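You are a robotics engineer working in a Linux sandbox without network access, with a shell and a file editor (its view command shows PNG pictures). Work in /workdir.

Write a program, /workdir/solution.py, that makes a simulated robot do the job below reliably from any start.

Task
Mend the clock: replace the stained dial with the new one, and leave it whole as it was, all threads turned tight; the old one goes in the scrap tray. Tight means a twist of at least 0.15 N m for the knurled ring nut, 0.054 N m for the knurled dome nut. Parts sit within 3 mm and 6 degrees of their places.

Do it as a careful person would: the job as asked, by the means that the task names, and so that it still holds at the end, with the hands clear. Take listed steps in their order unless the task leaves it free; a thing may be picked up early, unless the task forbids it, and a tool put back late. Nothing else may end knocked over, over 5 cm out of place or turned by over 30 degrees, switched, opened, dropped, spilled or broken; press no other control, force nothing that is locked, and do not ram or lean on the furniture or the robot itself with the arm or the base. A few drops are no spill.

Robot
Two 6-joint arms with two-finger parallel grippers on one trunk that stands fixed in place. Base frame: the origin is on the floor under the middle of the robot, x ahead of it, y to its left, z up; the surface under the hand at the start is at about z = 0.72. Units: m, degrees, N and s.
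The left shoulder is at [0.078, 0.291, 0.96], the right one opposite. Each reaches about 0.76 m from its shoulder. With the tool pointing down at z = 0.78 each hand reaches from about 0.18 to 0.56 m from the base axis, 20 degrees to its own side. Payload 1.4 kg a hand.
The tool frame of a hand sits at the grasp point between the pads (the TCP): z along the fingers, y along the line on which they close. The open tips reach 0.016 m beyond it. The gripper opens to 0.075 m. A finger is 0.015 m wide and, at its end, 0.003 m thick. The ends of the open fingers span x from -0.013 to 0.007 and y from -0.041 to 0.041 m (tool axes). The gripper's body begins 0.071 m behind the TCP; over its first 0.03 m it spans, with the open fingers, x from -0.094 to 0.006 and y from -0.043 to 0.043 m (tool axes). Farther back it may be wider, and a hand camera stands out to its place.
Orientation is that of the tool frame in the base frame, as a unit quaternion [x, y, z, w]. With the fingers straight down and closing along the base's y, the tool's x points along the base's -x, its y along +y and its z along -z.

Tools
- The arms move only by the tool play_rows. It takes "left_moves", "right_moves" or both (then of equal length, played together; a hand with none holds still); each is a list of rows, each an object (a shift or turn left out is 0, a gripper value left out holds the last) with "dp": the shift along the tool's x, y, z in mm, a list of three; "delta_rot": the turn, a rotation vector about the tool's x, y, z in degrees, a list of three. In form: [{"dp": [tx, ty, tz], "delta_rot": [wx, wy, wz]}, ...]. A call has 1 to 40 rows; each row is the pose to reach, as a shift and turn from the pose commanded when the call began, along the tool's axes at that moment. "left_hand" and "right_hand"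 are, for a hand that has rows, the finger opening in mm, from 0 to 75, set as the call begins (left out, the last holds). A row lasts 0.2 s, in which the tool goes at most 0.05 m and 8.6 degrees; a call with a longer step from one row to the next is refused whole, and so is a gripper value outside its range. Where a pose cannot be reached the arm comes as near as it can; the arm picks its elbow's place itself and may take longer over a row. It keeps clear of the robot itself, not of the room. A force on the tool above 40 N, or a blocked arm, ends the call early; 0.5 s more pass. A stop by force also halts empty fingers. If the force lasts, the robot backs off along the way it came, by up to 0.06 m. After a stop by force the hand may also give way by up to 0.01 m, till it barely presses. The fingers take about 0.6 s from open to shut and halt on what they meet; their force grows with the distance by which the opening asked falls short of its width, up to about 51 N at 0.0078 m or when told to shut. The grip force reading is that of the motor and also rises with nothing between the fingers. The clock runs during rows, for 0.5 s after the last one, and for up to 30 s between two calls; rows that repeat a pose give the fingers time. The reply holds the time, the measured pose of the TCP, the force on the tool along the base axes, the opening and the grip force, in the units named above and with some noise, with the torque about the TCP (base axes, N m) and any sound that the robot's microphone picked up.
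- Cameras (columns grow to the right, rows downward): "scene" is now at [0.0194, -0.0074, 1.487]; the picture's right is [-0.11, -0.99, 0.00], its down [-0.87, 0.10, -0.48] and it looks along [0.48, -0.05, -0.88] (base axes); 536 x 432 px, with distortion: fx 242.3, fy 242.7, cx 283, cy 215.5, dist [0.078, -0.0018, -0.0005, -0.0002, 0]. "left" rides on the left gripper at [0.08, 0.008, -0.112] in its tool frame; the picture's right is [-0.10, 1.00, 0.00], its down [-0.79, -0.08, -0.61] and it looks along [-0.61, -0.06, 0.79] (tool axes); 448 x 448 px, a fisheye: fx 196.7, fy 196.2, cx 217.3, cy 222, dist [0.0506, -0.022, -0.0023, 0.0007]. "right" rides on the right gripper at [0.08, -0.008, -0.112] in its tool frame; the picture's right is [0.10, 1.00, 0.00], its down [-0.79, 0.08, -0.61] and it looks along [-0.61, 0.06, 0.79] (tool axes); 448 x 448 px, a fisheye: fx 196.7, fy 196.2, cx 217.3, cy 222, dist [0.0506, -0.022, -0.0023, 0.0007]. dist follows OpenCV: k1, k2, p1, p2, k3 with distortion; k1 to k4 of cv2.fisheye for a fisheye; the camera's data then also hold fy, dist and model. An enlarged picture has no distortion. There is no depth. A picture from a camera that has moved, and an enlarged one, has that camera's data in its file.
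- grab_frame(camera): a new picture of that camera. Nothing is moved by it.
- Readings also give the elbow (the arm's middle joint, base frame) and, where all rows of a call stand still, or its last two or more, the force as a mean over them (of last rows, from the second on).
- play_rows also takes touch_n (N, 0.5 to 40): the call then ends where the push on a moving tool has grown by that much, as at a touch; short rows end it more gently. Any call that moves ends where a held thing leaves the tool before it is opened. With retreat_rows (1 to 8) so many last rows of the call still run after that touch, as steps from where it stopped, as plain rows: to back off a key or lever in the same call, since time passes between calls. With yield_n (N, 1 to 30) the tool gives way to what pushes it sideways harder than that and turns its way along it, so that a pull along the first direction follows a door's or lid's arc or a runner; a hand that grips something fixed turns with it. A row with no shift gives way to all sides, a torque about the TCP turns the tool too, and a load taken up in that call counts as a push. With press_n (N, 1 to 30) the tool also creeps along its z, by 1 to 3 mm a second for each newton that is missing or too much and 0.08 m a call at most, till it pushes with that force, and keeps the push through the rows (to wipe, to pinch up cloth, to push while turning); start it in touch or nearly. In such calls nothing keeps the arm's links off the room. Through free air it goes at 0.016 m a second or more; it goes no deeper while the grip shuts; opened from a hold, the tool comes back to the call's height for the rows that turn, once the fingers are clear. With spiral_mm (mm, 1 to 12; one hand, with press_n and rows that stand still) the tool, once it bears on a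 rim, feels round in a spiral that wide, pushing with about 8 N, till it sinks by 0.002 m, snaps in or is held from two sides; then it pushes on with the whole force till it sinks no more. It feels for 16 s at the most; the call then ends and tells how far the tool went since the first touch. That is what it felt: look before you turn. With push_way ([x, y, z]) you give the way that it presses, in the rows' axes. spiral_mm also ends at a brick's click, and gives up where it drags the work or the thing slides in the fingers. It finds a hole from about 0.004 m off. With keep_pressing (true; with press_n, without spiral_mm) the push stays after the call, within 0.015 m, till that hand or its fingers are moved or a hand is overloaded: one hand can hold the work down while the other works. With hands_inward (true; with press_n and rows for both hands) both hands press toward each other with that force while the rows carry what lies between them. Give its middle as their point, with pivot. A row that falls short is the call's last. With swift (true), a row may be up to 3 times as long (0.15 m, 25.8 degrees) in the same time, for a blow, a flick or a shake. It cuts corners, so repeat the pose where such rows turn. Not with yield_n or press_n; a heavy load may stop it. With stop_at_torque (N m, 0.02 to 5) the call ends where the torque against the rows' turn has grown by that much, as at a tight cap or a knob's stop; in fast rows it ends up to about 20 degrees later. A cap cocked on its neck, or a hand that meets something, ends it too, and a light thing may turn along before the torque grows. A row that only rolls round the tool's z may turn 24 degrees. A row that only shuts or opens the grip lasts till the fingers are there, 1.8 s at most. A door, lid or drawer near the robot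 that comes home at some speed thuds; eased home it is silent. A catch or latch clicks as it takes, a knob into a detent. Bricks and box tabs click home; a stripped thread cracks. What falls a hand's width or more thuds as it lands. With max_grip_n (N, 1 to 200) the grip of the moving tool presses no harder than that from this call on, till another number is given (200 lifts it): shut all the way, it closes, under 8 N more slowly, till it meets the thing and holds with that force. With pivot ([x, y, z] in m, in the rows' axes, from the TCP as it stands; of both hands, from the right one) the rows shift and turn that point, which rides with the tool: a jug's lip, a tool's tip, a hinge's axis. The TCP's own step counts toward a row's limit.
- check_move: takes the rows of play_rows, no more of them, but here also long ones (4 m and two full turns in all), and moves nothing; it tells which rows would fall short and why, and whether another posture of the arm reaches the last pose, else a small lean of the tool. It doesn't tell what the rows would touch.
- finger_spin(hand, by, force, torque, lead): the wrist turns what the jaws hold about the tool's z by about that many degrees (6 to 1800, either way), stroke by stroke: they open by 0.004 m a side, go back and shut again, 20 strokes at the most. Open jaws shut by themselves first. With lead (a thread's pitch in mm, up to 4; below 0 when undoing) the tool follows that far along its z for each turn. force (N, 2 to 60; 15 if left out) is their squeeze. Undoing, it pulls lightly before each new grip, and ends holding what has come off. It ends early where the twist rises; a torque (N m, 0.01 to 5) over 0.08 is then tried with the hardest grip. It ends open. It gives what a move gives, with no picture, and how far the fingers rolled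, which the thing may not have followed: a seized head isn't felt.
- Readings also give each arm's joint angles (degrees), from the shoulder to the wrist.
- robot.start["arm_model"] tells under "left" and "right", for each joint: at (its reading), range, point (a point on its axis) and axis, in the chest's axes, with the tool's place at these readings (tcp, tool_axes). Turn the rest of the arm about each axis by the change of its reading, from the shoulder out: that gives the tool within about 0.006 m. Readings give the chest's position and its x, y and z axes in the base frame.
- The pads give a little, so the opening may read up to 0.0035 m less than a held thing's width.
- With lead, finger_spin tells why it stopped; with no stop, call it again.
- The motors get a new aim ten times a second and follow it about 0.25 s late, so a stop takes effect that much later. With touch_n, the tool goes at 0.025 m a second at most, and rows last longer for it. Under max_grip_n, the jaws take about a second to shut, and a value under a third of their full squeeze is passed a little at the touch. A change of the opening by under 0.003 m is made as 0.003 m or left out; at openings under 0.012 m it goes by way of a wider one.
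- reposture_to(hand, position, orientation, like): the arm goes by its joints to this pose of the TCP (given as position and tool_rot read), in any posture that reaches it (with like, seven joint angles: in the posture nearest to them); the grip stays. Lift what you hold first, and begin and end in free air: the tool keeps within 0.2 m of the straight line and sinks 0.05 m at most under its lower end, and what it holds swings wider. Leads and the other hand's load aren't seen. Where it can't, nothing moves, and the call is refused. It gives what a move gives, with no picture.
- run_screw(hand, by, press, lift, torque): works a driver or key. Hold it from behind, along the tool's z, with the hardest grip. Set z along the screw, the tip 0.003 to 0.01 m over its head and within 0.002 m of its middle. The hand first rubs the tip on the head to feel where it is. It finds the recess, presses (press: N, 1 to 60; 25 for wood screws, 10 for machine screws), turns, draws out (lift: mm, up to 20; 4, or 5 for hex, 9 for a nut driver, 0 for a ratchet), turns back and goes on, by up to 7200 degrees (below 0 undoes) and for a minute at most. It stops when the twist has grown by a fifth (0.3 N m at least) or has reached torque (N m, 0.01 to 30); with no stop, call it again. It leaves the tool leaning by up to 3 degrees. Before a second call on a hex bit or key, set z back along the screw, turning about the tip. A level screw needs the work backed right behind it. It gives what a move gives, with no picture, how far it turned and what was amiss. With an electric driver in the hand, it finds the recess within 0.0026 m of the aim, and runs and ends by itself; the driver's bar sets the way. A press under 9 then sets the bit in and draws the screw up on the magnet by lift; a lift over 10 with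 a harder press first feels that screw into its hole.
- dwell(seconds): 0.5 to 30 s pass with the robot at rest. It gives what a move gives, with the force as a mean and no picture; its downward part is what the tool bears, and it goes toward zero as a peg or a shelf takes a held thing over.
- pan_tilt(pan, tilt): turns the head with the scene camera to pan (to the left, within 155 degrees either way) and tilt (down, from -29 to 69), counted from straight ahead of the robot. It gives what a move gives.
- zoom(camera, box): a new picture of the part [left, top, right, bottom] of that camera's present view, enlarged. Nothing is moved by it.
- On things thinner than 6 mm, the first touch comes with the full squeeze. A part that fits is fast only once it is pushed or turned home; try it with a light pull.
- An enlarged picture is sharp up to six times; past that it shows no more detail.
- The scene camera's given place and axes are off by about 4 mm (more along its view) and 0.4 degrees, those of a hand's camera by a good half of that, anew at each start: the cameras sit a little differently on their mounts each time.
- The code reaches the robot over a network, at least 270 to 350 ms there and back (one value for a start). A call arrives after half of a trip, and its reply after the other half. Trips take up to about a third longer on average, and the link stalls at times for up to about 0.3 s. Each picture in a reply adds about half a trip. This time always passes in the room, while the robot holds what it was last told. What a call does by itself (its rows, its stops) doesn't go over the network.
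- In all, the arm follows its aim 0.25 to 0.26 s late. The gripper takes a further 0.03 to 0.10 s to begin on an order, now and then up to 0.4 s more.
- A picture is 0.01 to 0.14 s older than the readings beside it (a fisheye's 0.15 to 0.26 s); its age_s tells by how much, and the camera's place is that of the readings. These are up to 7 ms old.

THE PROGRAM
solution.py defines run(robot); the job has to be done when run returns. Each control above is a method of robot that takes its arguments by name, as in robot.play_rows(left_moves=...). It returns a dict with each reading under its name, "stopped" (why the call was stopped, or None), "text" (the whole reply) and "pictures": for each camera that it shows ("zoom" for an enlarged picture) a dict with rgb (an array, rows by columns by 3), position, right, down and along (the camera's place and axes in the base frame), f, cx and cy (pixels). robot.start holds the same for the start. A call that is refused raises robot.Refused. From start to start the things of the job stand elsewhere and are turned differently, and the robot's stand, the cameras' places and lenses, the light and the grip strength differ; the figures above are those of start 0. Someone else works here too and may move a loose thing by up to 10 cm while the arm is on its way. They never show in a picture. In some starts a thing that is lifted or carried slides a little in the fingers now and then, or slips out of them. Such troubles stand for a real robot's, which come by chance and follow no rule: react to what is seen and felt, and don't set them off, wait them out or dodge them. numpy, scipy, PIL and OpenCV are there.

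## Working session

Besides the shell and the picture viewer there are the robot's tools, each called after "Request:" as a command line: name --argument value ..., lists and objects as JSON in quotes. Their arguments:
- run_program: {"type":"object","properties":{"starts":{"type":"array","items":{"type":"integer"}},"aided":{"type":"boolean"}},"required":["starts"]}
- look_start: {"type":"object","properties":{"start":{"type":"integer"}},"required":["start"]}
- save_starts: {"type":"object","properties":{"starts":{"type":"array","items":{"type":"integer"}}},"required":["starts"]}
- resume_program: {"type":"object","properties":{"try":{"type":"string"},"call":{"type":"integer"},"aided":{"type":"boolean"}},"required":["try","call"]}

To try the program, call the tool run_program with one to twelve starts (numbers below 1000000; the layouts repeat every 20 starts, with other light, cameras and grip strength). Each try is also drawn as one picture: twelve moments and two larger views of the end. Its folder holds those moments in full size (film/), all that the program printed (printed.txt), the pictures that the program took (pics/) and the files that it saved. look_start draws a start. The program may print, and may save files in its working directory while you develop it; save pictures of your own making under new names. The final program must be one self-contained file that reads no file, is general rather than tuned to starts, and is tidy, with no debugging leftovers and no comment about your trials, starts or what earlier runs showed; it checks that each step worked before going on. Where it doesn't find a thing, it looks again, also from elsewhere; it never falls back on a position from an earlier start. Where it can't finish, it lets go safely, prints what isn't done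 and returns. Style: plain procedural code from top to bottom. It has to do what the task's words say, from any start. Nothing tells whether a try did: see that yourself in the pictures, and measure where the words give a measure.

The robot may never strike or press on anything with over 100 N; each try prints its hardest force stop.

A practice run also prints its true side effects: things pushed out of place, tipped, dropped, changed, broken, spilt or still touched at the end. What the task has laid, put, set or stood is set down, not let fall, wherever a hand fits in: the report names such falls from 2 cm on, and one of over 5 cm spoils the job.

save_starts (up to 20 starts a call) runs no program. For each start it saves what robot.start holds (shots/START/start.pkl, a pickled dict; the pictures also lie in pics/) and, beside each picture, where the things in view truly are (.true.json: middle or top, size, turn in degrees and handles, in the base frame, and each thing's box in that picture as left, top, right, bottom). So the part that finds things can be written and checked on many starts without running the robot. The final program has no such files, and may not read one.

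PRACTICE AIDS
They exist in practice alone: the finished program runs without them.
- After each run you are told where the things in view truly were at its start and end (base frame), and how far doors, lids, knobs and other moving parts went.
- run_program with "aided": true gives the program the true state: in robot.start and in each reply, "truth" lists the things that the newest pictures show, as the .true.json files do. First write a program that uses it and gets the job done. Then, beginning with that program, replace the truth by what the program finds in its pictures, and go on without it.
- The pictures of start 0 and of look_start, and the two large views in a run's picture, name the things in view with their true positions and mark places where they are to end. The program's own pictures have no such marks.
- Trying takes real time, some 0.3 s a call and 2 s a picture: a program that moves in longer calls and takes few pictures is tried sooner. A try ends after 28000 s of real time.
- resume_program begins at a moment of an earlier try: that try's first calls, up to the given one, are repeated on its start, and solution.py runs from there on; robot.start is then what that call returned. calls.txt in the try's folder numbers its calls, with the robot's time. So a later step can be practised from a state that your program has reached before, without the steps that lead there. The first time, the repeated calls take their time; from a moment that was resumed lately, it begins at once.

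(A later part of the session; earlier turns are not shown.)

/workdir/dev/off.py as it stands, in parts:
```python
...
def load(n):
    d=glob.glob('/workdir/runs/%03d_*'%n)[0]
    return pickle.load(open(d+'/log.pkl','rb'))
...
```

```bash
cd /workdir; cat > dev/jumps.py <<'E'
import sys,pickle,glob,numpy as np
for d in sorted(glob.glob('/workdir/runs/%s_*'%sys.argv[1])):
    L=pickle.load(open(d+'/log.pkl','rb')); last={}
    for e in L:
        st=e[3]
        for t in e[2].get('truth',[]):
            if 'centre' not in t: continue
            n=t['name']; c=np.array(t['centre'])
            if n in last and np.linalg.norm(c-last[n][0])>0.006:
                held=[a for a in st['arms'].values() if a.gap<0.026 and a.gap>0.0015]
                near=min(np.linalg.norm(np.array(e[2][h+'_position'])-c) for h in ('left','right')) if 'left_position' in e[2] else 0
                if (not held or near>0.09) and 'left_position' in e[2]:
                    print(d[-11:],st.get('n'),'(last seen %d)'%last[n][1],n,last[n][0],'->',c,'yaw',last[n][2],t['yaw'],'tilt',t['tilt'],e[4][2:5])
            last[n]=(c,st.get('n',0),t['yaw'])
E
python3 dev/jumps.py 026
```

```text
/026_start0 7 (last seen 7) leaflet [ 0.204 -0.742  0.853] -> [ 0.743 -0.093  0.853] yaw -135.0 -135.0 tilt 0 ['travel', 'play']
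/026_start0 10 (last seen 9) leaflet [ 0.743 -0.093  0.853] -> [ 0.204 -0.742  0.853] yaw -135.0 -135.0 tilt 0 ['make_way', 'rest', 'travel']
/026_start0 44 (last seen 43) leaflet [ 0.204 -0.742  0.853] -> [ 0.743 -0.093  0.853] yaw -135.0 -135.0 tilt 0 ['unscrew', 'come_over', 'travel']
/026_start0 44 (last seen 44) leaflet [ 0.743 -0.093  0.853] -> [ 0.204 -0.742  0.853] yaw -135.0 -135.0 tilt 0 ['unscrew', 'come_over', 'travel']
/026_start0 46 (last seen 45) leaflet [ 0.204 -0.742  0.853] -> [ 0.743 -0.093  0.853] yaw -135.0 -135.0 tilt 0 ['unscrew', 'move', 'play']
/026_start0 46 (last seen 46) leaflet [ 0.743 -0.093  0.853] -> [ 0.204 -0.742  0.853] yaw -135.0 -135.0 tilt 0 ['unscrew', 'move', 'play']
/026_start0 48 (last seen 47) leaflet [ 0.204 -0.742  0.853] -> [ 0.743 -0.093  0.853] yaw -135.0 -135.0 tilt 0 ['unscrew', 'loosen', 'home']
/026_start0 48 (last seen 48) leaflet [ 0.743 -0.093  0.853] -> [ 0.204 -0.742  0.853] yaw -135.0 -135.0 tilt 0 ['unscrew', 'loosen', 'home']
/026_start0 50 (last seen 49) leaflet [ 0.204 -0.742  0.853] -> [ 0.743 -0.093  0.853] yaw -135.0 -135.0 tilt 0 ['unscrew', 'loosen', 'home']
/026_start0 50 (last seen 50) leaflet [ 0.743 -0.093  0.853] -> [ 0.204 -0.742  0.853] yaw -135.0 -135.0 tilt 0 ['unscrew', 'loosen', 'home']
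/026_start0 52 (last seen 51) leaflet [ 0.204 -0.742  0.853] -> [ 0.743 -0.093  0.853] yaw -135.0 -135.0 tilt 0 ['unscrew', 'loosen', 'grip_part']
/026_start0 52 (last seen 52) leaflet [ 0.743 -0.093  0.853] -> [ 0.204 -0.742  0.853] yaw -135.0 -135.0 tilt 0 ['unscrew', 'loosen', 'grip_part']
/026_start0 53 (last seen 52) leaflet [ 0.204 -0.742  0.853] -> [ 0.743 -0.093  0.853] yaw -135.0 -135.0 tilt 0 ['unscrew', 'loosen', 'move']
/026_start0 53 (last seen 53) leaflet [ 0.743 -0.093  0.853] -> [ 0.204 -0.742  0.853] yaw -135.0 -135.0 tilt 0 ['unscrew', 'loosen', 'move']
/026_start0 54 (last seen 53) leaflet [ 0.204 -0.742  0.853] -> [ 0.743 -0.093  0.853] yaw -135.0 -135.0 tilt 0 ['unscrew', 'loosen', 'swing']
/026_start0 54 (last seen 54) leaflet [ 0.743 -0.093  0.853] -> [ 0.204 -0.742  0.853] yaw -135.0 -135.0 tilt 0 ['unscrew', 'loosen', 'swing']
/026_start0 55 (last seen 54) leaflet [ 0.204 -0.742  0.853] -> [ 0.743 -0.093  0.853] yaw -135.0 -135.0 tilt 0 ['unscrew', 'home', 'move']
/026_start0 55 (last seen 55) leaflet [ 0.743 -0.093  0.853] -> [ 0.204 -0.742  0.853] yaw -135.0 -135.0 tilt 0 ['unscrew', 'home', 'move']
/026_start0 57 (last seen 56) leaflet [ 0.204 -0.742  0.853] -> [ 0.743 -0.093  0.853] yaw -135.0 -135.0 tilt 0 ['unscrew', 'swing', 'play']
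/026_start0 57 (last seen 57) leaflet [ 0.743 -0.093  0.853] -> [ 0.204 -0.742  0.853] yaw -135.0 -135.0 tilt 0 ['unscrew', 'swing', 'play']
/026_start0 58 (last seen 57) leaflet [ 0.204 -0.742  0.853] -> [ 0.743 -0.093  0.853] yaw -135.0 -135.0 tilt 0 ['unscrew', 'swing', 'play']
/026_start0 58 (last seen 58) leaflet [ 0.743 -0.093  0.853] -> [ 0.204 -0.742  0.853] yaw -135.0 -135.0 tilt 0 ['unscrew', 'swing', 'play']
/026_start0 59 (last seen 58) leaflet [ 0.204 -0.742  0.853] -> [ 0.743 -0.093  0.853] yaw -135.0 -135.0 tilt 0 ['unscrew', 'home', 'move']
/026_start0 59 (last seen 59) leaflet [ 0.743 -0.093  0.853] -> [ 0.204 -0.742  0.853] yaw -135.0 -135.0 tilt 0 ['unscrew', 'home', 'move']
/026_start0 60 (last seen 59) leaflet [ 0.204 -0.742  0.853] -> [ 0.743 -0.093  0.853] yaw -135.0 -135.0 tilt 0 ['unscrew', 'swing', 'play']
/026_start0 60 (last seen 60) leaflet [ 0.743 -0.093  0.853] -> [ 0.204 -0.742  0.853] yaw -135.0 -135.0 tilt 0 ['unscrew', 'swing', 'play']
/026_start0 61 (last seen 60) leaflet [ 0.204 -0.742  0.853] -> [ 0.743 -0.093  0.853] yaw -135.0 -135.0 tilt 0 ['unscrew', 'swing', 'play']
/026_start0 61 (last seen 61) leaflet [ 0.743 -0.093  0.853] -> [ 0.204 -0.742  0.853] yaw -135.0 -135.0 tilt 0 ['unscrew', 'swing', 'play']
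/026_start0 62 (last seen 61) leaflet [ 0.204 -0.742  0.853] -> [ 0.743 -0.093  0.853] yaw -135.0 -135.0 tilt 0 ['unscrew', 'home', 'move']
/026_start0 62 (last seen 62) leaflet [ 0.743 -0.093  0.853] -> [ 0.204 -0.742  0.853] yaw -135.0 -135.0 tilt 0 ['unscrew', 'home', 'move']
/026_start0 63 (last seen 62) leaflet [ 0.204 -0.742  0.853] -> [ 0.743 -0.093  0.853] yaw -135.0 -135.0 tilt 0 ['unscrew', 'swing', 'play']
/026_start0 63 (last seen 63) leaflet [ 0.743 -0.093  0.853] -> [ 0.204 -0.742  0.853] yaw -135.0 -135.0 tilt 0 ['unscrew', 'swing', 'play']
/026_start0 64 (last seen 63) leaflet [ 0.204 -0.742  0.853] -> [ 0.743 -0.093  0.853] yaw -135.0 -135.0 tilt 0 ['unscrew', 'swing', 'play']
/026_start0 64 (last seen 64) leaflet [ 0.743 -0.093  0.853] -> [ 0.204 -0.742  0.853] yaw -135.0 -135.0 tilt 0 ['unscrew', 'swing', 'play']
/026_start0 65 (last seen 64) leaflet [ 0.204 -0.742  0.853] -> [ 0.743 -0.093  0.853] yaw -135.0 -135.0 tilt 0 ['unscrew', 'home', 'move']
/026_start0 65 (last seen 65) leaflet [ 0.743 -0.093  0.853] -> [ 0.204 -0.742  0.853] yaw -135.0 -135.0 tilt 0 ['unscrew', 'home', 'move']
/026_start0 67 (last seen 66) leaflet [ 0.204 -0.742  0.853] -> [ 0.743 -0.093  0.853] yaw -135.0 -135.0 tilt 0 ['unscrew', 'swing', 'play']
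/026_start0 67 (last seen 67) leaflet [ 0.743 -0.093  0.853] -> [ 0.204 -0.742  0.853] yaw -135.0 -135.0 tilt 0 ['unscrew', 'swing', 'play']
/026_start0 68 (last seen 67) leaflet [ 0.204 -0.742  0.853] -> [ 0.743 -0.093  0.853] yaw -135.0 -135.0 tilt 0 ['unscrew', 'swing', 'play']
/026_start0 68 (last seen 68) leaflet [ 0.743 -0.093  0.853] -> [ 0.204 -0.742  0.853] yaw -135.0 -135.0 tilt 0 ['unscrew', 'swing', 'play']
/026_start0 69 (last seen 68) leaflet [ 0.204 -0.742  0.853] -> [ 0.743 -0.093  0.853] yaw -135.0 -135.0 tilt 0 ['unscrew', 'swing', 'play']
/026_start0 69 (last seen 69) leaflet [ 0.743 -0.093  0.853] -> [ 0.204 -0.742  0.853] yaw -135.0 -135.0 tilt 0 ['unscrew', 'swing', 'play']
/026_start0 70 (last seen 69) leaflet [ 0.204 -0.742  0.853] -> [ 0.743 -0.093  0.853] yaw -135.0 -135.0 tilt 0 ['unscrew', 'swing', 'play']
/026_start0 70 (last seen 70) leaflet [ 0.743 -0.093  0.853] -> [ 0.204 -0.742  0.853] yaw -135.0 -135.0 tilt 0 ['unscrew', 'swing', 'play']
/026_start0 71 (last seen 70) leaflet [ 0.204 -0.742  0.853] -> [ 0.743 -0.093  0.853] yaw -135.0 -135.0 tilt 0 ['unscrew', 'home', 'move']
/026_start0 71 (last seen 71) leaflet [ 0.743 -0.093  0.853] -> [ 0.204 -0.742  0.853] yaw -135.0 -135.0 tilt 0 ['unscrew', 'home', 'move']
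/026_start0 72 (last seen 71) leaflet [ 0.204 -0.742  0.853] -> [ 0.743 -0.093  0.853] yaw -135.0 -135.0 tilt 0 ['unscrew', 'swing', 'play']
/026_start0 72 (last seen 72) leaflet [ 0.743 -0.093  0.853] -> [ 0.204 -0.742  0.853] yaw -135.0 -135.0 tilt 0 ['unscrew', 'swing', 'play']
/026_start0 73 (last seen 72) leaflet [ 0.204 -0.742  0.853] -> [ 0.743 -0.093  0.853] yaw -135.0 -135.0 tilt 0 ['unscrew', 'swing', 'play']
/026_start0 73 (last seen 73) leaflet [ 0.743 -0.093  0.853] -> [ 0.204 -0.742  0.853] yaw -135.0 -135.0 tilt 0 ['unscrew', 'swing', 'play']
/026_start0 74 (last seen 73) leaflet [ 0.204 -0.742  0.853] -> [ 0.743 -0.093  0.853] yaw -135.0 -135.0 tilt 0 ['unscrew', 'home', 'move']
/026_start0 74 (last seen 74) leaflet [ 0.743 -0.093  0.853] -> [ 0.204 -0.742  0.853] yaw -135.0 -135.0 tilt 0 ['unscrew', 'home', 'move']
/026_start0 76 (last seen 75) leaflet [ 0.204 -0.742  0.853] -> [ 0.743 -0.093  0.853] yaw -135.0 -135.0 tilt 0 ['unscrew', 'home', 'move']
/026_start0 76 (last seen 76) leaflet [ 0.743 -0.093  0.853] -> [ 0.204 -0.742  0.853] yaw -135.0 -135.0 tilt 0 ['unscrew', 'home', 'move']
/026_start0 78 (last seen 77) leaflet [ 0.204 -0.742  0.853] -> [ 0.743 -0.093  0.853] yaw -135.0 -135.0 tilt 0 ['unscrew', 'home', 'move']
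/026_start0 78 (last seen 78) leaflet [ 0.743 -0.093  0.853] -> [ 0.204 -0.742  0.853] yaw -135.0 -135.0 tilt 0 ['unscrew', 'home', 'move']
/026_start0 80 (last seen 79) leaflet [ 0.204 -0.742  0.853] -> [ 0.743 -0.093  0.853] yaw -135.0 -135.0 tilt 0 ['unscrew', 'swing', 'play']
/026_start0 80 (last seen 80) leaflet [ 0.743 -0.093  0.853] -> [ 0.204 -0.742  0.853] yaw -135.0 -135.0 tilt 0 ['unscrew', 'swing', 'play']
/026_start0 81 (last seen 80) leaflet [ 0.204 -0.742  0.853] -> [ 0.743 -0.093  0.853] yaw -135.0 -135.0 tilt 0 ['unscrew', 'swing', 'play']
/026_start0 81 (last seen 81) leaflet [ 0.743 -0.093  0.853] -> [ 0.204 -0.742  0.853] yaw -135.0 -135.0 tilt 0 ['unscrew', 'swing', 'play']
/026_start0 82 (last seen 81) leaflet [ 0.204 -0.742  0.853] -> [ 0.743 -0.093  0.853] yaw -135.0 -135.0 tilt 0 ['unscrew', 'home', 'move']
/026_start0 82 (last seen 82) leaflet [ 0.743 -0.093  0.853] -> [ 0.204 -0.742  0.853] yaw -135.0 -135.0 tilt 0 ['unscrew', 'home', 'move']
/026_start0 83 (last seen 82) leaflet [ 0.204 -0.742  0.853] -> [ 0.743 -0.093  0.853] yaw -135.0 -135.0 tilt 0 ['unscrew', 'home', 'move']
/026_start0 83 (last seen 83) leaflet [ 0.743 -0.093  0.853] -> [ 0.204 -0.742  0.853] yaw -135.0 -135.0 tilt 0 ['unscrew', 'home', 'move']
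/026_start0 84 (last seen 83) leaflet [ 0.204 -0.742  0.853] -> [ 0.743 -0.093  0.853] yaw -135.0 -135.0 tilt 0 ['unscrew', 'home', 'move']
/026_start0 84 (last seen 84) leaflet [ 0.743 -0.093  0.853] -> [ 0.204 -0.742  0.853] yaw -135.0 -135.0 tilt 0 ['unscrew', 'home', 'move']
/026_start0 85 (last seen 84) leaflet [ 0.204 -0.742  0.853] -> [ 0.743 -0.093  0.853] yaw -135.0 -135.0 tilt 0 ['unscrew', 'swing', 'play']
/026_start0 85 (last seen 85) leaflet [ 0.743 -0.093  0.853] -> [ 0.204 -0.742  0.853] yaw -135.0 -135.0 tilt 0 ['unscrew', 'swing', 'play']
/026_start0 86 (last seen 85) leaflet [ 0.204 -0.742  0.853] -> [ 0.743 -0.093  0.853] yaw -135.0 -135.0 tilt 0 ['unscrew', 'swing', 'play']
/026_start0 86 (last seen 86) leaflet [ 0.743 -0.093  0.853] -> [ 0.204 -0.742  0.853] yaw -135.0 -135.0 tilt 0 ['unscrew', 'swing', 'play']
/026_start0 87 (last seen 86) leaflet [ 0.204 -0.742  0.853] -> [ 0.743 -0.093  0.853] yaw -135.0 -135.0 tilt 0 ['unscrew', 'swing', 'play']
/026_start0 87 (last seen 87) leaflet [ 0.743 -0.093  0.853] -> [ 0.204 -0.742  0.853] yaw -135.0 -135.0 tilt 0 ['unscrew', 'swing', 'play']
/026_start0 88 (last seen 87) leaflet [ 0.204 -0.742  0.853] -> [ 0.743 -0.093  0.853] yaw -135.0 -135.0 tilt 0 ['unscrew', 'swing', 'play']
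/026_start0 88 (last seen 88) leaflet [ 0.743 -0.093  0.853] -> [ 0.204 -0.742  0.853] yaw -135.0 -135.0 tilt 0 ['unscrew', 'swing', 'play']
/026_start0 89 (last seen 88) leaflet [ 0.204 -0.742  0.853] -> [ 0.743 -0.093  0.853] yaw -135.0 -135.0 tilt 0 ['unscrew', 'home', 'move']
/026_start0 89 (last seen 89) leaflet [ 0.743 -0.093  0.853] -> [ 0.204 -0.742  0.853] yaw -135.0 -135.0 tilt 0 ['unscrew', 'home', 'move']
/026_start0 91 (last seen 90) leaflet [ 0.204 -0.742  0.853] -> [ 0.743 -0.093  0.853] yaw -135.0 -135.0 tilt 0 ['unscrew', 'home', 'move']
/026_start0 91 (last seen 91) leaflet [ 0.743 -0.093  0.853] -> [ 0.204 -0.742  0.853] yaw -135.0 -135.0 tilt 0 ['unscrew', 'home', 'move']
/026_start0 93 (last seen 92) leaflet [ 0.204 -0.742  0.853] -> [ 0.743 -0.093  0.853] yaw -135.0 -135.0 tilt 0 ['unscrew', 'home', 'move']
/026_start0 93 (last seen 93) leaflet [ 0.743 -0.093  0.853] -> [ 0.204 -0.742  0.853] yaw -135.0 -135.0 tilt 0 ['unscrew', 'home', 'move']
/026_start0 95 (last seen 94) leaflet [ 0.204 -0.742  0.853] -> [ 0.743 -0.093  0.853] yaw -135.0 -135.0 tilt 0 ['unscrew', 'home', 'move']
/026_start0 95 (last seen 95) leaflet [ 0.743 -0.093  0.853] -> [ 0.204 -0.742  0.853] yaw -135.0 -135.0 tilt 0 ['unscrew', 'home', 'move']
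/026_start0 97 (last seen 96) leaflet [ 0.204 -0.742  0.853] -> [ 0.743 -0.093  0.853] yaw -135.0 -135.0 tilt 0 ['unscrew', 'swing', 'play']
/026_start0 97 (last seen 97) leaflet [ 0.743 -0.093  0.853] -> [ 0.204 -0.742  0.853] yaw -135.0 -135.0 tilt 0 ['unscrew', 'swing', 'play']
/026_start0 98 (last seen 97) leaflet [ 0.204 -0.742  0.853] -> [ 0.743 -0.093  0.853] yaw -135.0 -135.0 tilt 0 ['unscrew', 'swing', 'play']
/026_start0 98 (last seen 98) leaflet [ 0.743 -0.093  0.853] -> [ 0.204 -0.742  0.853] yaw -135.0 -135.0 tilt 0 ['unscrew', 'swing', 'play']
/026_start0 99 (last seen 98) leaflet [ 0.204 -0.742  0.853] -> [ 0.743 -0.093  0.853] yaw -135.0 -135.0 tilt 0 ['unscrew', 'swing', 'play']
/026_start0 99 (last seen 99) leaflet [ 0.743 -0.093  0.853] -> [ 0.204 -0.742  0.853] yaw -135.0 -135.0 tilt 0 ['unscrew', 'swing', 'play']
/026_start0 100 (last seen 99) leaflet [ 0.204 -0.742  0.853] -> [ 0.743 -0.093  0.853] yaw -135.0 -135.0 tilt 0 ['unscrew', 'move', 'play']
/026_start0 100 (last seen 100) leaflet [ 0.743 -0.093  0.853] -> [ 0.204 -0.742  0.853] yaw -135.0 -135.0 tilt 0 ['unscrew', 'move', 'play']
/026_start0 101 (last seen 101) leaflet [ 0.204 -0.742  0.853] -> [ 0.743 -0.093  0.853] yaw -135.0 -135.0 tilt 0 ['park', 'set_down', 'travel']
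/026_start0 102 (last seen 101) leaflet [ 0.743 -0.093  0.853] -> [ 0.204 -0.742  0.853] yaw -135.0 -135.0 tilt 0 ['park', 'set_down', 'move']
/026_start0 102 (last seen 102) leaflet [ 0.204 -0.742  0.853] -> [ 0.743 -0.093  0.853] yaw -135.0 -135.0 tilt 0 ['park', 'set_down', 'move']
/026_start0 103 (last seen 102) leaflet [ 0.743 -0.093  0.853] -> [ 0.204 -0.742  0.853] yaw -135.0 -135.0 tilt 0 ['park', 'set_down', 'land']
/026_start0 103 (last seen 103) leaflet [ 0.204 -0.742  0.853] -> [ 0.743 -0.093  0.853] yaw -135.0 -135.0 tilt 0 ['park', 'set_down', 'land']
/026_start0 104 (last seen 103) leaflet [ 0.743 -0.093  0.853] -> [ 0.204 -0.742  0.853] yaw -135.0 -135.0 tilt 0 ['park', 'set_down', 'land']
/026_start0 104 (last seen 104) leaflet [ 0.204 -0.742  0.853] -> [ 0.743 -0.093  0.853] yaw -135.0 -135.0 tilt 0 ['park', 'set_down', 'land']
/026_start0 105 (last seen 104) leaflet [ 0.743 -0.093  0.853] -> [ 0.204 -0.742  0.853] yaw -135.0 -135.0 tilt 0 ['park', 'set_down', 'release']
/026_start0 105 (last seen 105) leaflet [ 0.204 -0.742  0.853] -> [ 0.743 -0.093  0.853] yaw -135.0 -135.0 tilt 0 ['park', 'set_down', 'release']
/026_start0 106 (last seen 105) leaflet [ 0.743 -0.093  0.853] -> [ 0.204 -0.742  0.853] yaw -135.0 -135.0 tilt 0 ['park', 'set_down', 'move']
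/026_start0 106 (last seen 106) leaflet [ 0.204 -0.742  0.853] -> [ 0.743 -0.093  0.853] yaw -135.0 -135.0 tilt 0 ['park', 'set_down', 'move']
/026_start0 108 (last seen 107) leaflet [ 0.743 -0.093  0.853] -> [ 0.204 -0.742  0.853] yaw -135.0 -135.0 tilt 0 ['park', 'rise', 'move']
/026_start0 108 (last seen 108) leaflet [ 0.204 -0.742  0.853] -> [ 0.743 -0.093  0.853] yaw -135.0 -135.0 tilt 0 ['park', 'rise', 'move']
/026_start0 109 (last seen 109) leaflet [ 0.743 -0.093  0.853] -> [ 0.204 -0.742  0.853] yaw -135.0 -135.0 tilt 0 ['pull', 'tug', 'come_over']
/026_start0 111 (last seen 110) leaflet [ 0.204 -0.742  0.853] -> [ 0.743 -0.093  0.853] yaw -135.0 -135.0 tilt 0 ['pull', 'tug', 'move']
/026_start0 111 (last seen 111) leaflet [ 0.743 -0.093  0.853] -> [ 0.204 -0.742  0.853] yaw -135.0 -135.0 tilt 0 ['pull', 'tug', 'move']
/026_start0 113 (last seen 112) leaflet [ 0.204 -0.742  0.853] -> [ 0.743 -0.093  0.853] yaw -135.0 -135.0 tilt 0 ['pull', 'tug', 'home']
< truncated lines 108-1751 >
...742  0.853] -> [ 0.658 -0.258  0.853] yaw -135.0 -146.0 tilt 0 ['screw_home', 'home', 'move']
026_start10 681 (last seen 681) leaflet [ 0.658 -0.258  0.853] -> [ 0.204 -0.742  0.853] yaw -146.0 -135.0 tilt 0 ['screw_home', 'home', 'move']
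026_start10 682 (last seen 681) leaflet [ 0.204 -0.742  0.853] -> [ 0.658 -0.258  0.853] yaw -135.0 -146.0 tilt 0 ['screw_home', 'grip_part', 'fingers']
026_start10 682 (last seen 682) leaflet [ 0.658 -0.258  0.853] -> [ 0.204 -0.742  0.853] yaw -146.0 -135.0 tilt 0 ['screw_home', 'grip_part', 'fingers']
026_start10 683 (last seen 682) leaflet [ 0.204 -0.742  0.853] -> [ 0.658 -0.258  0.853] yaw -135.0 -146.0 tilt 0 ['screw_home', 'turn_in', 'play']
026_start10 683 (last seen 683) leaflet [ 0.658 -0.258  0.853] -> [ 0.204 -0.742  0.853] yaw -146.0 -135.0 tilt 0 ['screw_home', 'turn_in', 'play']
026_start10 684 (last seen 683) leaflet [ 0.204 -0.742  0.853] -> [ 0.658 -0.258  0.853] yaw -135.0 -146.0 tilt 0 ['screw_home', 'swing', 'play']
026_start10 684 (last seen 684) leaflet [ 0.658 -0.258  0.853] -> [ 0.204 -0.742  0.853] yaw -146.0 -135.0 tilt 0 ['screw_home', 'swing', 'play']
026_start10 685 (last seen 684) leaflet [ 0.204 -0.742  0.853] -> [ 0.658 -0.258  0.853] yaw -135.0 -146.0 tilt 0 ['screw_home', 'home', 'move']
026_start10 685 (last seen 685) leaflet [ 0.658 -0.258  0.853] -> [ 0.204 -0.742  0.853] yaw -146.0 -135.0 tilt 0 ['screw_home', 'home', 'move']
026_start10 686 (last seen 685) leaflet [ 0.204 -0.742  0.853] -> [ 0.658 -0.258  0.853] yaw -135.0 -146.0 tilt 0 ['screw_home', 'grip_part', 'fingers']
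026_start10 686 (last seen 686) leaflet [ 0.658 -0.258  0.853] -> [ 0.204 -0.742  0.853] yaw -146.0 -135.0 tilt 0 ['screw_home', 'grip_part', 'fingers']
026_start10 687 (last seen 686) leaflet [ 0.204 -0.742  0.853] -> [ 0.658 -0.258  0.853] yaw -135.0 -146.0 tilt 0 ['screw_home', 'turn_in', 'play']
026_start10 687 (last seen 687) leaflet [ 0.658 -0.258  0.853] -> [ 0.204 -0.742  0.853] yaw -146.0 -135.0 tilt 0 ['screw_home', 'turn_in', 'play']
026_start10 688 (last seen 687) leaflet [ 0.204 -0.742  0.853] -> [ 0.658 -0.258  0.853] yaw -135.0 -146.0 tilt 0 ['screw_home', 'swing', 'play']
026_start10 688 (last seen 688) leaflet [ 0.658 -0.258  0.853] -> [ 0.204 -0.742  0.853] yaw -146.0 -135.0 tilt 0 ['screw_home', 'swing', 'play']
026_start10 690 (last seen 689) leaflet [ 0.204 -0.742  0.853] -> [ 0.658 -0.258  0.853] yaw -135.0 -146.0 tilt 0 ['screw_home', 'grip_part', 'fingers']
026_start10 690 (last seen 690) leaflet [ 0.658 -0.258  0.853] -> [ 0.204 -0.742  0.853] yaw -146.0 -135.0 tilt 0 ['screw_home', 'grip_part', 'fingers']
026_start10 691 (last seen 690) leaflet [ 0.204 -0.742  0.853] -> [ 0.658 -0.258  0.853] yaw -135.0 -146.0 tilt 0 ['screw_home', 'turn_in', 'play']
026_start10 691 (last seen 691) leaflet [ 0.658 -0.258  0.853] -> [ 0.204 -0.742  0.853] yaw -146.0 -135.0 tilt 0 ['screw_home', 'turn_in', 'play']
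026_start10 692 (last seen 691) leaflet [ 0.204 -0.742  0.853] -> [ 0.658 -0.258  0.853] yaw -135.0 -146.0 tilt 0 ['screw_home', 'swing', 'play']
026_start10 692 (last seen 692) leaflet [ 0.658 -0.258  0.853] -> [ 0.204 -0.742  0.853] yaw -146.0 -135.0 tilt 0 ['screw_home', 'swing', 'play']
026_start10 693 (last seen 692) leaflet [ 0.204 -0.742  0.853] -> [ 0.658 -0.258  0.853] yaw -135.0 -146.0 tilt 0 ['screw_home', 'home', 'move']
026_start10 693 (last seen 693) leaflet [ 0.658 -0.258  0.853] -> [ 0.204 -0.742  0.853] yaw -146.0 -135.0 tilt 0 ['screw_home', 'home', 'move']
026_start10 694 (last seen 693) leaflet [ 0.204 -0.742  0.853] -> [ 0.658 -0.258  0.853] yaw -135.0 -146.0 tilt 0 ['screw_home', 'home', 'move']
026_start10 694 (last seen 694) leaflet [ 0.658 -0.258  0.853] -> [ 0.204 -0.742  0.853] yaw -146.0 -135.0 tilt 0 ['screw_home', 'home', 'move']
026_start10 695 (last seen 694) leaflet [ 0.204 -0.742  0.853] -> [ 0.658 -0.258  0.853] yaw -135.0 -146.0 tilt 0 ['screw_home', 'home', 'move']
026_start10 695 (last seen 695) leaflet [ 0.658 -0.258  0.853] -> [ 0.204 -0.742  0.853] yaw -146.0 -135.0 tilt 0 ['screw_home', 'home', 'move']
026_start10 696 (last seen 695) leaflet [ 0.204 -0.742  0.853] -> [ 0.658 -0.258  0.853] yaw -135.0 -146.0 tilt 0 ['screw_home', 'home', 'move']
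026_start10 696 (last seen 696) leaflet [ 0.658 -0.258  0.853] -> [ 0.204 -0.742  0.853] yaw -146.0 -135.0 tilt 0 ['screw_home', 'home', 'move']
026_start10 697 (last seen 696) leaflet [ 0.204 -0.742  0.853] -> [ 0.658 -0.258  0.853] yaw -135.0 -146.0 tilt 0 ['screw_home', 'home', 'move']
026_start10 697 (last seen 697) leaflet [ 0.658 -0.258  0.853] -> [ 0.204 -0.742  0.853] yaw -146.0 -135.0 tilt 0 ['screw_home', 'home', 'move']
026_start10 698 (last seen 697) leaflet [ 0.204 -0.742  0.853] -> [ 0.658 -0.258  0.853] yaw -135.0 -146.0 tilt 0 ['screw_home', 'home', 'move']
026_start10 698 (last seen 698) leaflet [ 0.658 -0.258  0.853] -> [ 0.204 -0.742  0.853] yaw -146.0 -135.0 tilt 0 ['screw_home', 'home', 'move']
026_start10 699 (last seen 698) leaflet [ 0.204 -0.742  0.853] -> [ 0.658 -0.258  0.853] yaw -135.0 -146.0 tilt 0 ['screw_home', 'grip_part', 'fingers']
026_start10 699 (last seen 699) leaflet [ 0.658 -0.258  0.853] -> [ 0.204 -0.742  0.853] yaw -146.0 -135.0 tilt 0 ['screw_home', 'grip_part', 'fingers']
026_start10 700 (last seen 699) leaflet [ 0.204 -0.742  0.853] -> [ 0.658 -0.258  0.853] yaw -135.0 -146.0 tilt 0 ['screw_home', 'turn_in', 'play']
026_start10 700 (last seen 700) leaflet [ 0.658 -0.258  0.853] -> [ 0.204 -0.742  0.853] yaw -146.0 -135.0 tilt 0 ['screw_home', 'turn_in', 'play']
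026_start10 701 (last seen 700) leaflet [ 0.204 -0.742  0.853] -> [ 0.658 -0.258  0.853] yaw -135.0 -146.0 tilt 0 ['screw_home', 'swing', 'play']
026_start10 701 (last seen 701) leaflet [ 0.658 -0.258  0.853] -> [ 0.204 -0.742  0.853] yaw -146.0 -135.0 tilt 0 ['screw_home', 'swing', 'play']
026_start10 702 (last seen 701) leaflet [ 0.204 -0.742  0.853] -> [ 0.658 -0.258  0.853] yaw -135.0 -146.0 tilt 0 ['screw_home', 'grip_part', 'fingers']
026_start10 702 (last seen 702) leaflet [ 0.658 -0.258  0.853] -> [ 0.204 -0.742  0.853] yaw -146.0 -135.0 tilt 0 ['screw_home', 'grip_part', 'fingers']
026_start10 703 (last seen 702) leaflet [ 0.204 -0.742  0.853] -> [ 0.658 -0.258  0.853] yaw -135.0 -146.0 tilt 0 ['screw_home', 'turn_in', 'play']
026_start10 703 (last seen 703) leaflet [ 0.658 -0.258  0.853] -> [ 0.204 -0.742  0.853] yaw -146.0 -135.0 tilt 0 ['screw_home', 'turn_in', 'play']
026_start10 704 (last seen 703) leaflet [ 0.204 -0.742  0.853] -> [ 0.658 -0.258  0.853] yaw -135.0 -146.0 tilt 0 ['screw_home', 'swing', 'play']
026_start10 704 (last seen 704) leaflet [ 0.658 -0.258  0.853] -> [ 0.204 -0.742  0.853] yaw -146.0 -135.0 tilt 0 ['screw_home', 'swing', 'play']
026_start10 706 (last seen 705) leaflet [ 0.204 -0.742  0.853] -> [ 0.658 -0.258  0.853] yaw -135.0 -146.0 tilt 0 ['screw_home', 'grip_part', 'fingers']
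026_start10 706 (last seen 706) leaflet [ 0.658 -0.258  0.853] -> [ 0.204 -0.742  0.853] yaw -146.0 -135.0 tilt 0 ['screw_home', 'grip_part', 'fingers']
026_start10 707 (last seen 706) leaflet [ 0.204 -0.742  0.853] -> [ 0.658 -0.258  0.853] yaw -135.0 -146.0 tilt 0 ['screw_home', 'turn_in', 'play']
026_start10 707 (last seen 707) leaflet [ 0.658 -0.258  0.853] -> [ 0.204 -0.742  0.853] yaw -146.0 -135.0 tilt 0 ['screw_home', 'turn_in', 'play']
026_start10 708 (last seen 707) leaflet [ 0.204 -0.742  0.853] -> [ 0.658 -0.258  0.853] yaw -135.0 -146.0 tilt 0 ['screw_home', 'swing', 'play']
026_start10 708 (last seen 708) leaflet [ 0.658 -0.258  0.853] -> [ 0.204 -0.742  0.853] yaw -146.0 -135.0 tilt 0 ['screw_home', 'swing', 'play']
026_start10 709 (last seen 708) leaflet [ 0.204 -0.742  0.853] -> [ 0.658 -0.258  0.853] yaw -135.0 -146.0 tilt 0 ['screw_home', 'home', 'move']
026_start10 709 (last seen 709) leaflet [ 0.658 -0.258  0.853] -> [ 0.204 -0.742  0.853] yaw -146.0 -135.0 tilt 0 ['screw_home', 'home', 'move']
026_start10 710 (last seen 709) leaflet [ 0.204 -0.742  0.853] -> [ 0.658 -0.258  0.853] yaw -135.0 -146.0 tilt 0 ['screw_home', 'home', 'move']
026_start10 710 (last seen 710) leaflet [ 0.658 -0.258  0.853] -> [ 0.204 -0.742  0.853] yaw -146.0 -135.0 tilt 0 ['screw_home', 'home', 'move']
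026_start10 711 (last seen 710) leaflet [ 0.204 -0.742  0.853] -> [ 0.658 -0.258  0.853] yaw -135.0 -146.0 tilt 0 ['screw_home', 'grip_part', 'fingers']
026_start10 711 (last seen 711) leaflet [ 0.658 -0.258  0.853] -> [ 0.204 -0.742  0.853] yaw -146.0 -135.0 tilt 0 ['screw_home', 'grip_part', 'fingers']
026_start10 712 (last seen 711) leaflet [ 0.204 -0.742  0.853] -> [ 0.658 -0.258  0.853] yaw -135.0 -146.0 tilt 0 ['screw_home', 'turn_in', 'play']
026_start10 712 (last seen 712) leaflet [ 0.658 -0.258  0.853] -> [ 0.204 -0.742  0.853] yaw -146.0 -135.0 tilt 0 ['screw_home', 'turn_in', 'play']
026_start10 713 (last seen 712) leaflet [ 0.204 -0.742  0.853] -> [ 0.658 -0.258  0.853] yaw -135.0 -146.0 tilt 0 ['screw_home', 'swing', 'play']
026_start10 713 (last seen 713) leaflet [ 0.658 -0.258  0.853] -> [ 0.204 -0.742  0.853] yaw -146.0 -135.0 tilt 0 ['screw_home', 'swing', 'play']
026_start10 714 (last seen 713) leaflet [ 0.204 -0.742  0.853] -> [ 0.658 -0.258  0.853] yaw -135.0 -146.0 tilt 0 ['screw_home', 'grip_part', 'fingers']
026_start10 714 (last seen 714) leaflet [ 0.658 -0.258  0.853] -> [ 0.204 -0.742  0.853] yaw -146.0 -135.0 tilt 0 ['screw_home', 'grip_part', 'fingers']
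026_start10 715 (last seen 714) leaflet [ 0.204 -0.742  0.853] -> [ 0.658 -0.258  0.853] yaw -135.0 -146.0 tilt 0 ['screw_home', 'turn_in', 'play']
026_start10 715 (last seen 715) leaflet [ 0.658 -0.258  0.853] -> [ 0.204 -0.742  0.853] yaw -146.0 -135.0 tilt 0 ['screw_home', 'turn_in', 'play']
026_start10 716 (last seen 715) leaflet [ 0.204 -0.742  0.853] -> [ 0.658 -0.258  0.853] yaw -135.0 -146.0 tilt 0 ['screw_home', 'swing', 'play']
026_start10 716 (last seen 716) leaflet [ 0.658 -0.258  0.853] -> [ 0.204 -0.742  0.853] yaw -146.0 -135.0 tilt 0 ['screw_home', 'swing', 'play']
026_start10 717 (last seen 716) leaflet [ 0.204 -0.742  0.853] -> [ 0.658 -0.258  0.853] yaw -135.0 -146.0 tilt 0 ['screw_home', 'home', 'move']
026_start10 717 (last seen 717) leaflet [ 0.658 -0.258  0.853] -> [ 0.204 -0.742  0.853] yaw -146.0 -135.0 tilt 0 ['screw_home', 'home', 'move']
026_start10 719 (last seen 718) leaflet [ 0.204 -0.742  0.853] -> [ 0.658 -0.258  0.853] yaw -135.0 -146.0 tilt 0 ['screw_home', 'home', 'move']
026_start10 719 (last seen 719) leaflet [ 0.658 -0.258  0.853] -> [ 0.204 -0.742  0.853] yaw -146.0 -135.0 tilt 0 ['screw_home', 'home', 'move']
026_start10 721 (last seen 720) leaflet [ 0.204 -0.742  0.853] -> [ 0.658 -0.258  0.853] yaw -135.0 -146.0 tilt 0 ['screw_home', 'home', 'move']
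026_start10 721 (last seen 721) leaflet [ 0.658 -0.258  0.853] -> [ 0.204 -0.742  0.853] yaw -146.0 -135.0 tilt 0 ['screw_home', 'home', 'move']
026_start10 723 (last seen 722) leaflet [ 0.204 -0.742  0.853] -> [ 0.658 -0.258  0.853] yaw -135.0 -146.0 tilt 0 ['screw_home', 'grip_part', 'fingers']
026_start10 723 (last seen 723) leaflet [ 0.658 -0.258  0.853] -> [ 0.204 -0.742  0.853] yaw -146.0 -135.0 tilt 0 ['screw_home', 'grip_part', 'fingers']
026_start10 724 (last seen 723) leaflet [ 0.204 -0.742  0.853] -> [ 0.658 -0.258  0.853] yaw -135.0 -146.0 tilt 0 ['screw_home', 'turn_in', 'play']
026_start10 724 (last seen 724) leaflet [ 0.658 -0.258  0.853] -> [ 0.204 -0.742  0.853] yaw -146.0 -135.0 tilt 0 ['screw_home', 'turn_in', 'play']
026_start10 725 (last seen 724) leaflet [ 0.204 -0.742  0.853] -> [ 0.658 -0.258  0.853] yaw -135.0 -146.0 tilt 0 ['screw_home', 'tighten', 'fingers']
026_start10 725 (last seen 725) leaflet [ 0.658 -0.258  0.853] -> [ 0.204 -0.742  0.853] yaw -146.0 -135.0 tilt 0 ['screw_home', 'tighten', 'fingers']
026_start10 726 (last seen 725) leaflet [ 0.204 -0.742  0.853] -> [ 0.658 -0.258  0.853] yaw -135.0 -146.0 tilt 0 ['screw_home', 'tighten', 'turn_in']
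026_start10 726 (last seen 726) leaflet [ 0.658 -0.258  0.853] -> [ 0.204 -0.742  0.853] yaw -146.0 -135.0 tilt 0 ['screw_home', 'tighten', 'turn_in']
026_start10 727 (last seen 726) leaflet [ 0.204 -0.742  0.853] -> [ 0.658 -0.258  0.853] yaw -135.0 -146.0 tilt 0 ['screw_home', 'tighten', 'turn_in']
026_start10 727 (last seen 727) leaflet [ 0.658 -0.258  0.853] -> [ 0.204 -0.742  0.853] yaw -146.0 -135.0 tilt 0 ['screw_home', 'tighten', 'turn_in']
026_start10 728 (last seen 727) leaflet [ 0.204 -0.742  0.853] -> [ 0.658 -0.258  0.853] yaw -135.0 -146.0 tilt 0 ['screw_home', 'tighten', 'turn_in']
026_start10 728 (last seen 728) leaflet [ 0.658 -0.258  0.853] -> [ 0.204 -0.742  0.853] yaw -146.0 -135.0 tilt 0 ['screw_home', 'tighten', 'turn_in']
026_start10 729 (last seen 728) leaflet [ 0.204 -0.742  0.853] -> [ 0.658 -0.258  0.853] yaw -135.0 -146.0 tilt 0 ['screw_home', 'tighten', 'turn_in']
026_start10 729 (last seen 729) leaflet [ 0.658 -0.258  0.853] -> [ 0.204 -0.742  0.853] yaw -146.0 -135.0 tilt 0 ['screw_home', 'tighten', 'turn_in']
026_start10 730 (last seen 729) leaflet [ 0.204 -0.742  0.853] -> [ 0.658 -0.258  0.853] yaw -135.0 -146.0 tilt 0 ['screw_home', 'tighten', 'turn_in']
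026_start10 730 (last seen 730) leaflet [ 0.658 -0.258  0.853] -> [ 0.204 -0.742  0.853] yaw -146.0 -135.0 tilt 0 ['screw_home', 'tighten', 'turn_in']
026_start10 731 (last seen 730) leaflet [ 0.204 -0.742  0.853] -> [ 0.658 -0.258  0.853] yaw -135.0 -146.0 tilt 0 ['screw_home', 'tighten', 'turn_in']
026_start10 731 (last seen 731) leaflet [ 0.658 -0.258  0.853] -> [ 0.204 -0.742  0.853] yaw -146.0 -135.0 tilt 0 ['screw_home', 'tighten', 'turn_in']
026_start10 732 (last seen 731) leaflet [ 0.204 -0.742  0.853] -> [ 0.658 -0.258  0.853] yaw -135.0 -146.0 tilt 0 ['screw_home', 'release', 'fingers']
026_start10 732 (last seen 732) leaflet [ 0.658 -0.258  0.853] -> [ 0.204 -0.742  0.853] yaw -146.0 -135.0 tilt 0 ['screw_home', 'release', 'fingers']
026_start10 733 (last seen 732) leaflet [ 0.204 -0.742  0.853] -> [ 0.658 -0.258  0.853] yaw -135.0 -146.0 tilt 0 ['screw_home', 'rise', 'move']
026_start10 733 (last seen 733) leaflet [ 0.658 -0.258  0.853] -> [ 0.204 -0.742  0.853] yaw -146.0 -135.0 tilt 0 ['screw_home', 'rise', 'move']
026_start10 734 (last seen 734) leaflet [ 0.204 -0.742  0.853] -> [ 0.658 -0.258  0.853] yaw -135.0 -146.0 tilt 0 ['make_way', 'rest', 'travel']
/026_start5 360 (last seen 356) leaflet [ 0.628 -0.188  0.853] -> [ 0.632 -0.221  0.853] yaw -87.0 -86.0 tilt 0 ['shift_part', 'fetch', 'travel']
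/026_start5 361 (last seen 360) leaflet [ 0.632 -0.221  0.853] -> [ 0.649 -0.238  0.853] yaw -86.0 -88.0 tilt 0 ['shift_part', 'fetch', 'move']
/026_start5 372 (last seen 371) leaflet [ 0.65  -0.238  0.853] -> [ 0.664 -0.237  0.853] yaw -88.0 -91.0 tilt 0 ['shift_part', 'fetch', 'move']
/026_start5 383 (last seen 382) leaflet [ 0.668 -0.236  0.853] -> [ 0.681 -0.237  0.853] yaw -92.0 -95.0 tilt 0 ['shift_part', 'fetch', 'move']
```

```bash
cd /workdir; cat > dev/jumps.py <<'E'
import sys,pickle,glob,numpy as np
for d in sorted(glob.glob('/workdir/runs/%s_*'%sys.argv[1])):
    L=pickle.load(open(d+'/log.pkl','rb')); last={}; k=0
    for e in L:
        st=e[3]
        if 'left_position' not in e[2]: continue
        for t in e[2].get('truth',[]):
            if 'centre' not in t: continue
            n=t['name']; c=np.array(t['centre'])
            if n=='leaflet': n+=str(int(norm_>0.4) if (norm_:=np.linalg.norm(c[:2]-(0.65,0))) else 0)+str(int(c[1]>0.3))
            if n in last and np.linalg.norm(c-last[n][0])>0.008:
                held=[a for a in st['arms'].values() if a.gap<0.026 and a.gap>0.0015]
                near=min(np.linalg.norm(np.array(e[2][h+'_position'])-c) for h in ('left','right'))
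                if (not held or near>0.09) and k<6 and 'leaflet1' not in n:
                    k+=1; print(d.split('/')[-1],st.get('n'),'(%d)'%last[n][1],n,last[n][0],c,'yaw',last[n][2],t['yaw'],'tilt',t['tilt'],e[4][1:4])
            last[n]=(c,st.get('n',0),t['yaw'])
E
python3 dev/jumps.py 026 | head -30 | cut -c1-200; sed -n 91,104p runs/026_start5/dbg.txt | grep -v "stops so far" | cut -c1-170;  grep -A12 "## put the hour" runs/026_start5/dbg.txt | cut -c1-170; grep "stops so far" -v runs/026_start5/dbg.txt | grep -E "confirm|MISHAP|grip " | cut -c1-120 | tail -42
```

```text
026_start5 360 (356) leaflet00 [ 0.628 -0.188  0.853] [ 0.632 -0.221  0.853] yaw -87.0 -86.0 tilt 0 ['put_back', 'shift_part', 'fetch']
026_start5 361 (360) leaflet00 [ 0.632 -0.221  0.853] [ 0.649 -0.238  0.853] yaw -86.0 -88.0 tilt 0 ['put_back', 'shift_part', 'fetch']
026_start5 372 (371) leaflet00 [ 0.65  -0.238  0.853] [ 0.664 -0.237  0.853] yaw -88.0 -91.0 tilt 0 ['put_back', 'shift_part', 'fetch']
026_start5 383 (382) leaflet00 [ 0.668 -0.236  0.853] [ 0.681 -0.237  0.853] yaw -92.0 -95.0 tilt 0 ['put_back', 'shift_part', 'fetch']
   confirm hour hand n153 0.40 like 0.79 [ 0.56 -0.03  0.72] -115
== checkpoint 4 call 153
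## take the ring nut off
   look n155 [-0.52  1.18 -0.37] [-0.09  0.22 -0.09]
   look n157 [ 0.73  0.62 -0.18] [ 0.01 -0.03 -0.07]
   look n159 [0.05 0.44 0.13] [-0.1  -0.1  -0.19]
loosen n161 t332 [-0.5 -1.8  1.4] tilt [-0.2 -0.7] gap 22.2 F [-2.4, -1.3, 1.3] T 0.04 lag6 -0.3 [0.32, -0.09] yaw -45.0 tilt 0 z 0.753
## put the hour hand back
grip hour hand 4.95 left 30 15 False
grip hour hand 4.95 left 30 15 False
MISHAP 354 there is no room to lay the hour hand down
   [355 play_rows] ['stops so far: 1, the hardest at 48 N']
   [356 play_rows] ['stops so far: 1, the hardest at 48 N']
   [357 play_rows] ['stops so far: 1, the hardest at 48 N']
grip hour hand 4.95 left 30 15 False
grip hour hand 4.95 left 30 15 False
   [360 play_rows] ['stops so far: 1, the hardest at 48 N']
   [361 play_rows] ['stops so far: 1, the hardest at 48 N']
   see hour hand n362 0.19 [-21.68  -2.25] 12.5 like 0.48
MISHAP 362 the hour hand is not where it was
   confirm dome nut n205 0.36 like 0.62 [ 0.6  -0.21  0.72] 0
   confirm dome nut n206 0.14 like 0.33 [ 0.24 -0.2   0.72] 0
   confirm dome nut n207 0.28 like 0.35 [ 0.26 -0.16  0.72] 0
   confirm minute hand n208 0.72 like 0.92 [ 0.59 -0.03  0.72] -114
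   confirm hour hand n209 0.39 like 0.79 [ 0.56 -0.03  0.72] -115
   confirm ring nut n210 0.16 like 0.40 [ 0.33 -0.43  0.72] 0
   confirm ring nut n211 0.00 like 0.32 [ 0.48 -0.28  0.72] 0
   confirm ring nut n212 0.24 like 0.38 [ 0.32 -0.28  0.72] 0
   confirm ring nut n213 0.17 like 0.41 [ 0.59 -0.26  0.72] 0
   confirm ring nut n214 0.19 like 0.34 [ 0.26 -0.02  0.72] 0
   confirm ring nut n215 0.20 like 0.44 [ 0.6  -0.22  0.72] 0
   confirm ring nut n216 0.51 like 0.84 [ 0.24 -0.21  0.72] 0
grip ring nut 0.00 right 0 0 True
grip ring nut 0.00 right 0 0 True
grip hour hand 4.95 left 30 15 False
grip hour hand 4.95 left 30 15 False
MISHAP 354 there is no room to lay the hour hand down
grip hour hand 4.95 left 30 15 False
grip hour hand 4.95 left 30 15 False
MISHAP 362 the hour hand is not where it was
   confirm hour hand n370 0.45 like 0.83 [ 0.58 -0.08  0.72] -118
grip hour hand 5.60 right 30 15 False
grip hour hand 5.60 right 30 15 False
MISHAP 373 the hour hand is not where it was
   confirm hour hand n381 0.45 like 0.83 [ 0.61 -0.07  0.72] -118
grip hour hand 6.31 right 30 15 False
grip hour hand 6.31 right 30 15 False
MISHAP 384 the hour hand is not where it was
   confirm hour hand n392 0.33 like 0.66 [ 0.34 -0.21  0.72] -91
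   confirm hour hand n393 0.59 like 0.84 [ 0.26 -0.27  0.72] 1
grip hour hand 0.52 right 0 0 True
grip hour hand 0.52 right 0 0 True
MISHAP 464 the hole does not find the shaft
   confirm hour hand n479 0.33 like 0.67 [ 0.34 -0.21  0.72] -92
   confirm hour hand n480 0.24 like 0.36 [ 0.09 -0.33  0.72] -146
   confirm hour hand n481 0.60 like 0.91 [0.29 0.04 0.72] 0
grip hour hand 0.00 right 0 0 True
grip hour hand 0.00 right 0 0 True
grip minute hand 0.00 right 0 0 True
grip minute hand 0.00 right 0 0 True
grip dome nut 0.00 right 0 0 True
grip dome nut 0.00 right 0 0 True
```

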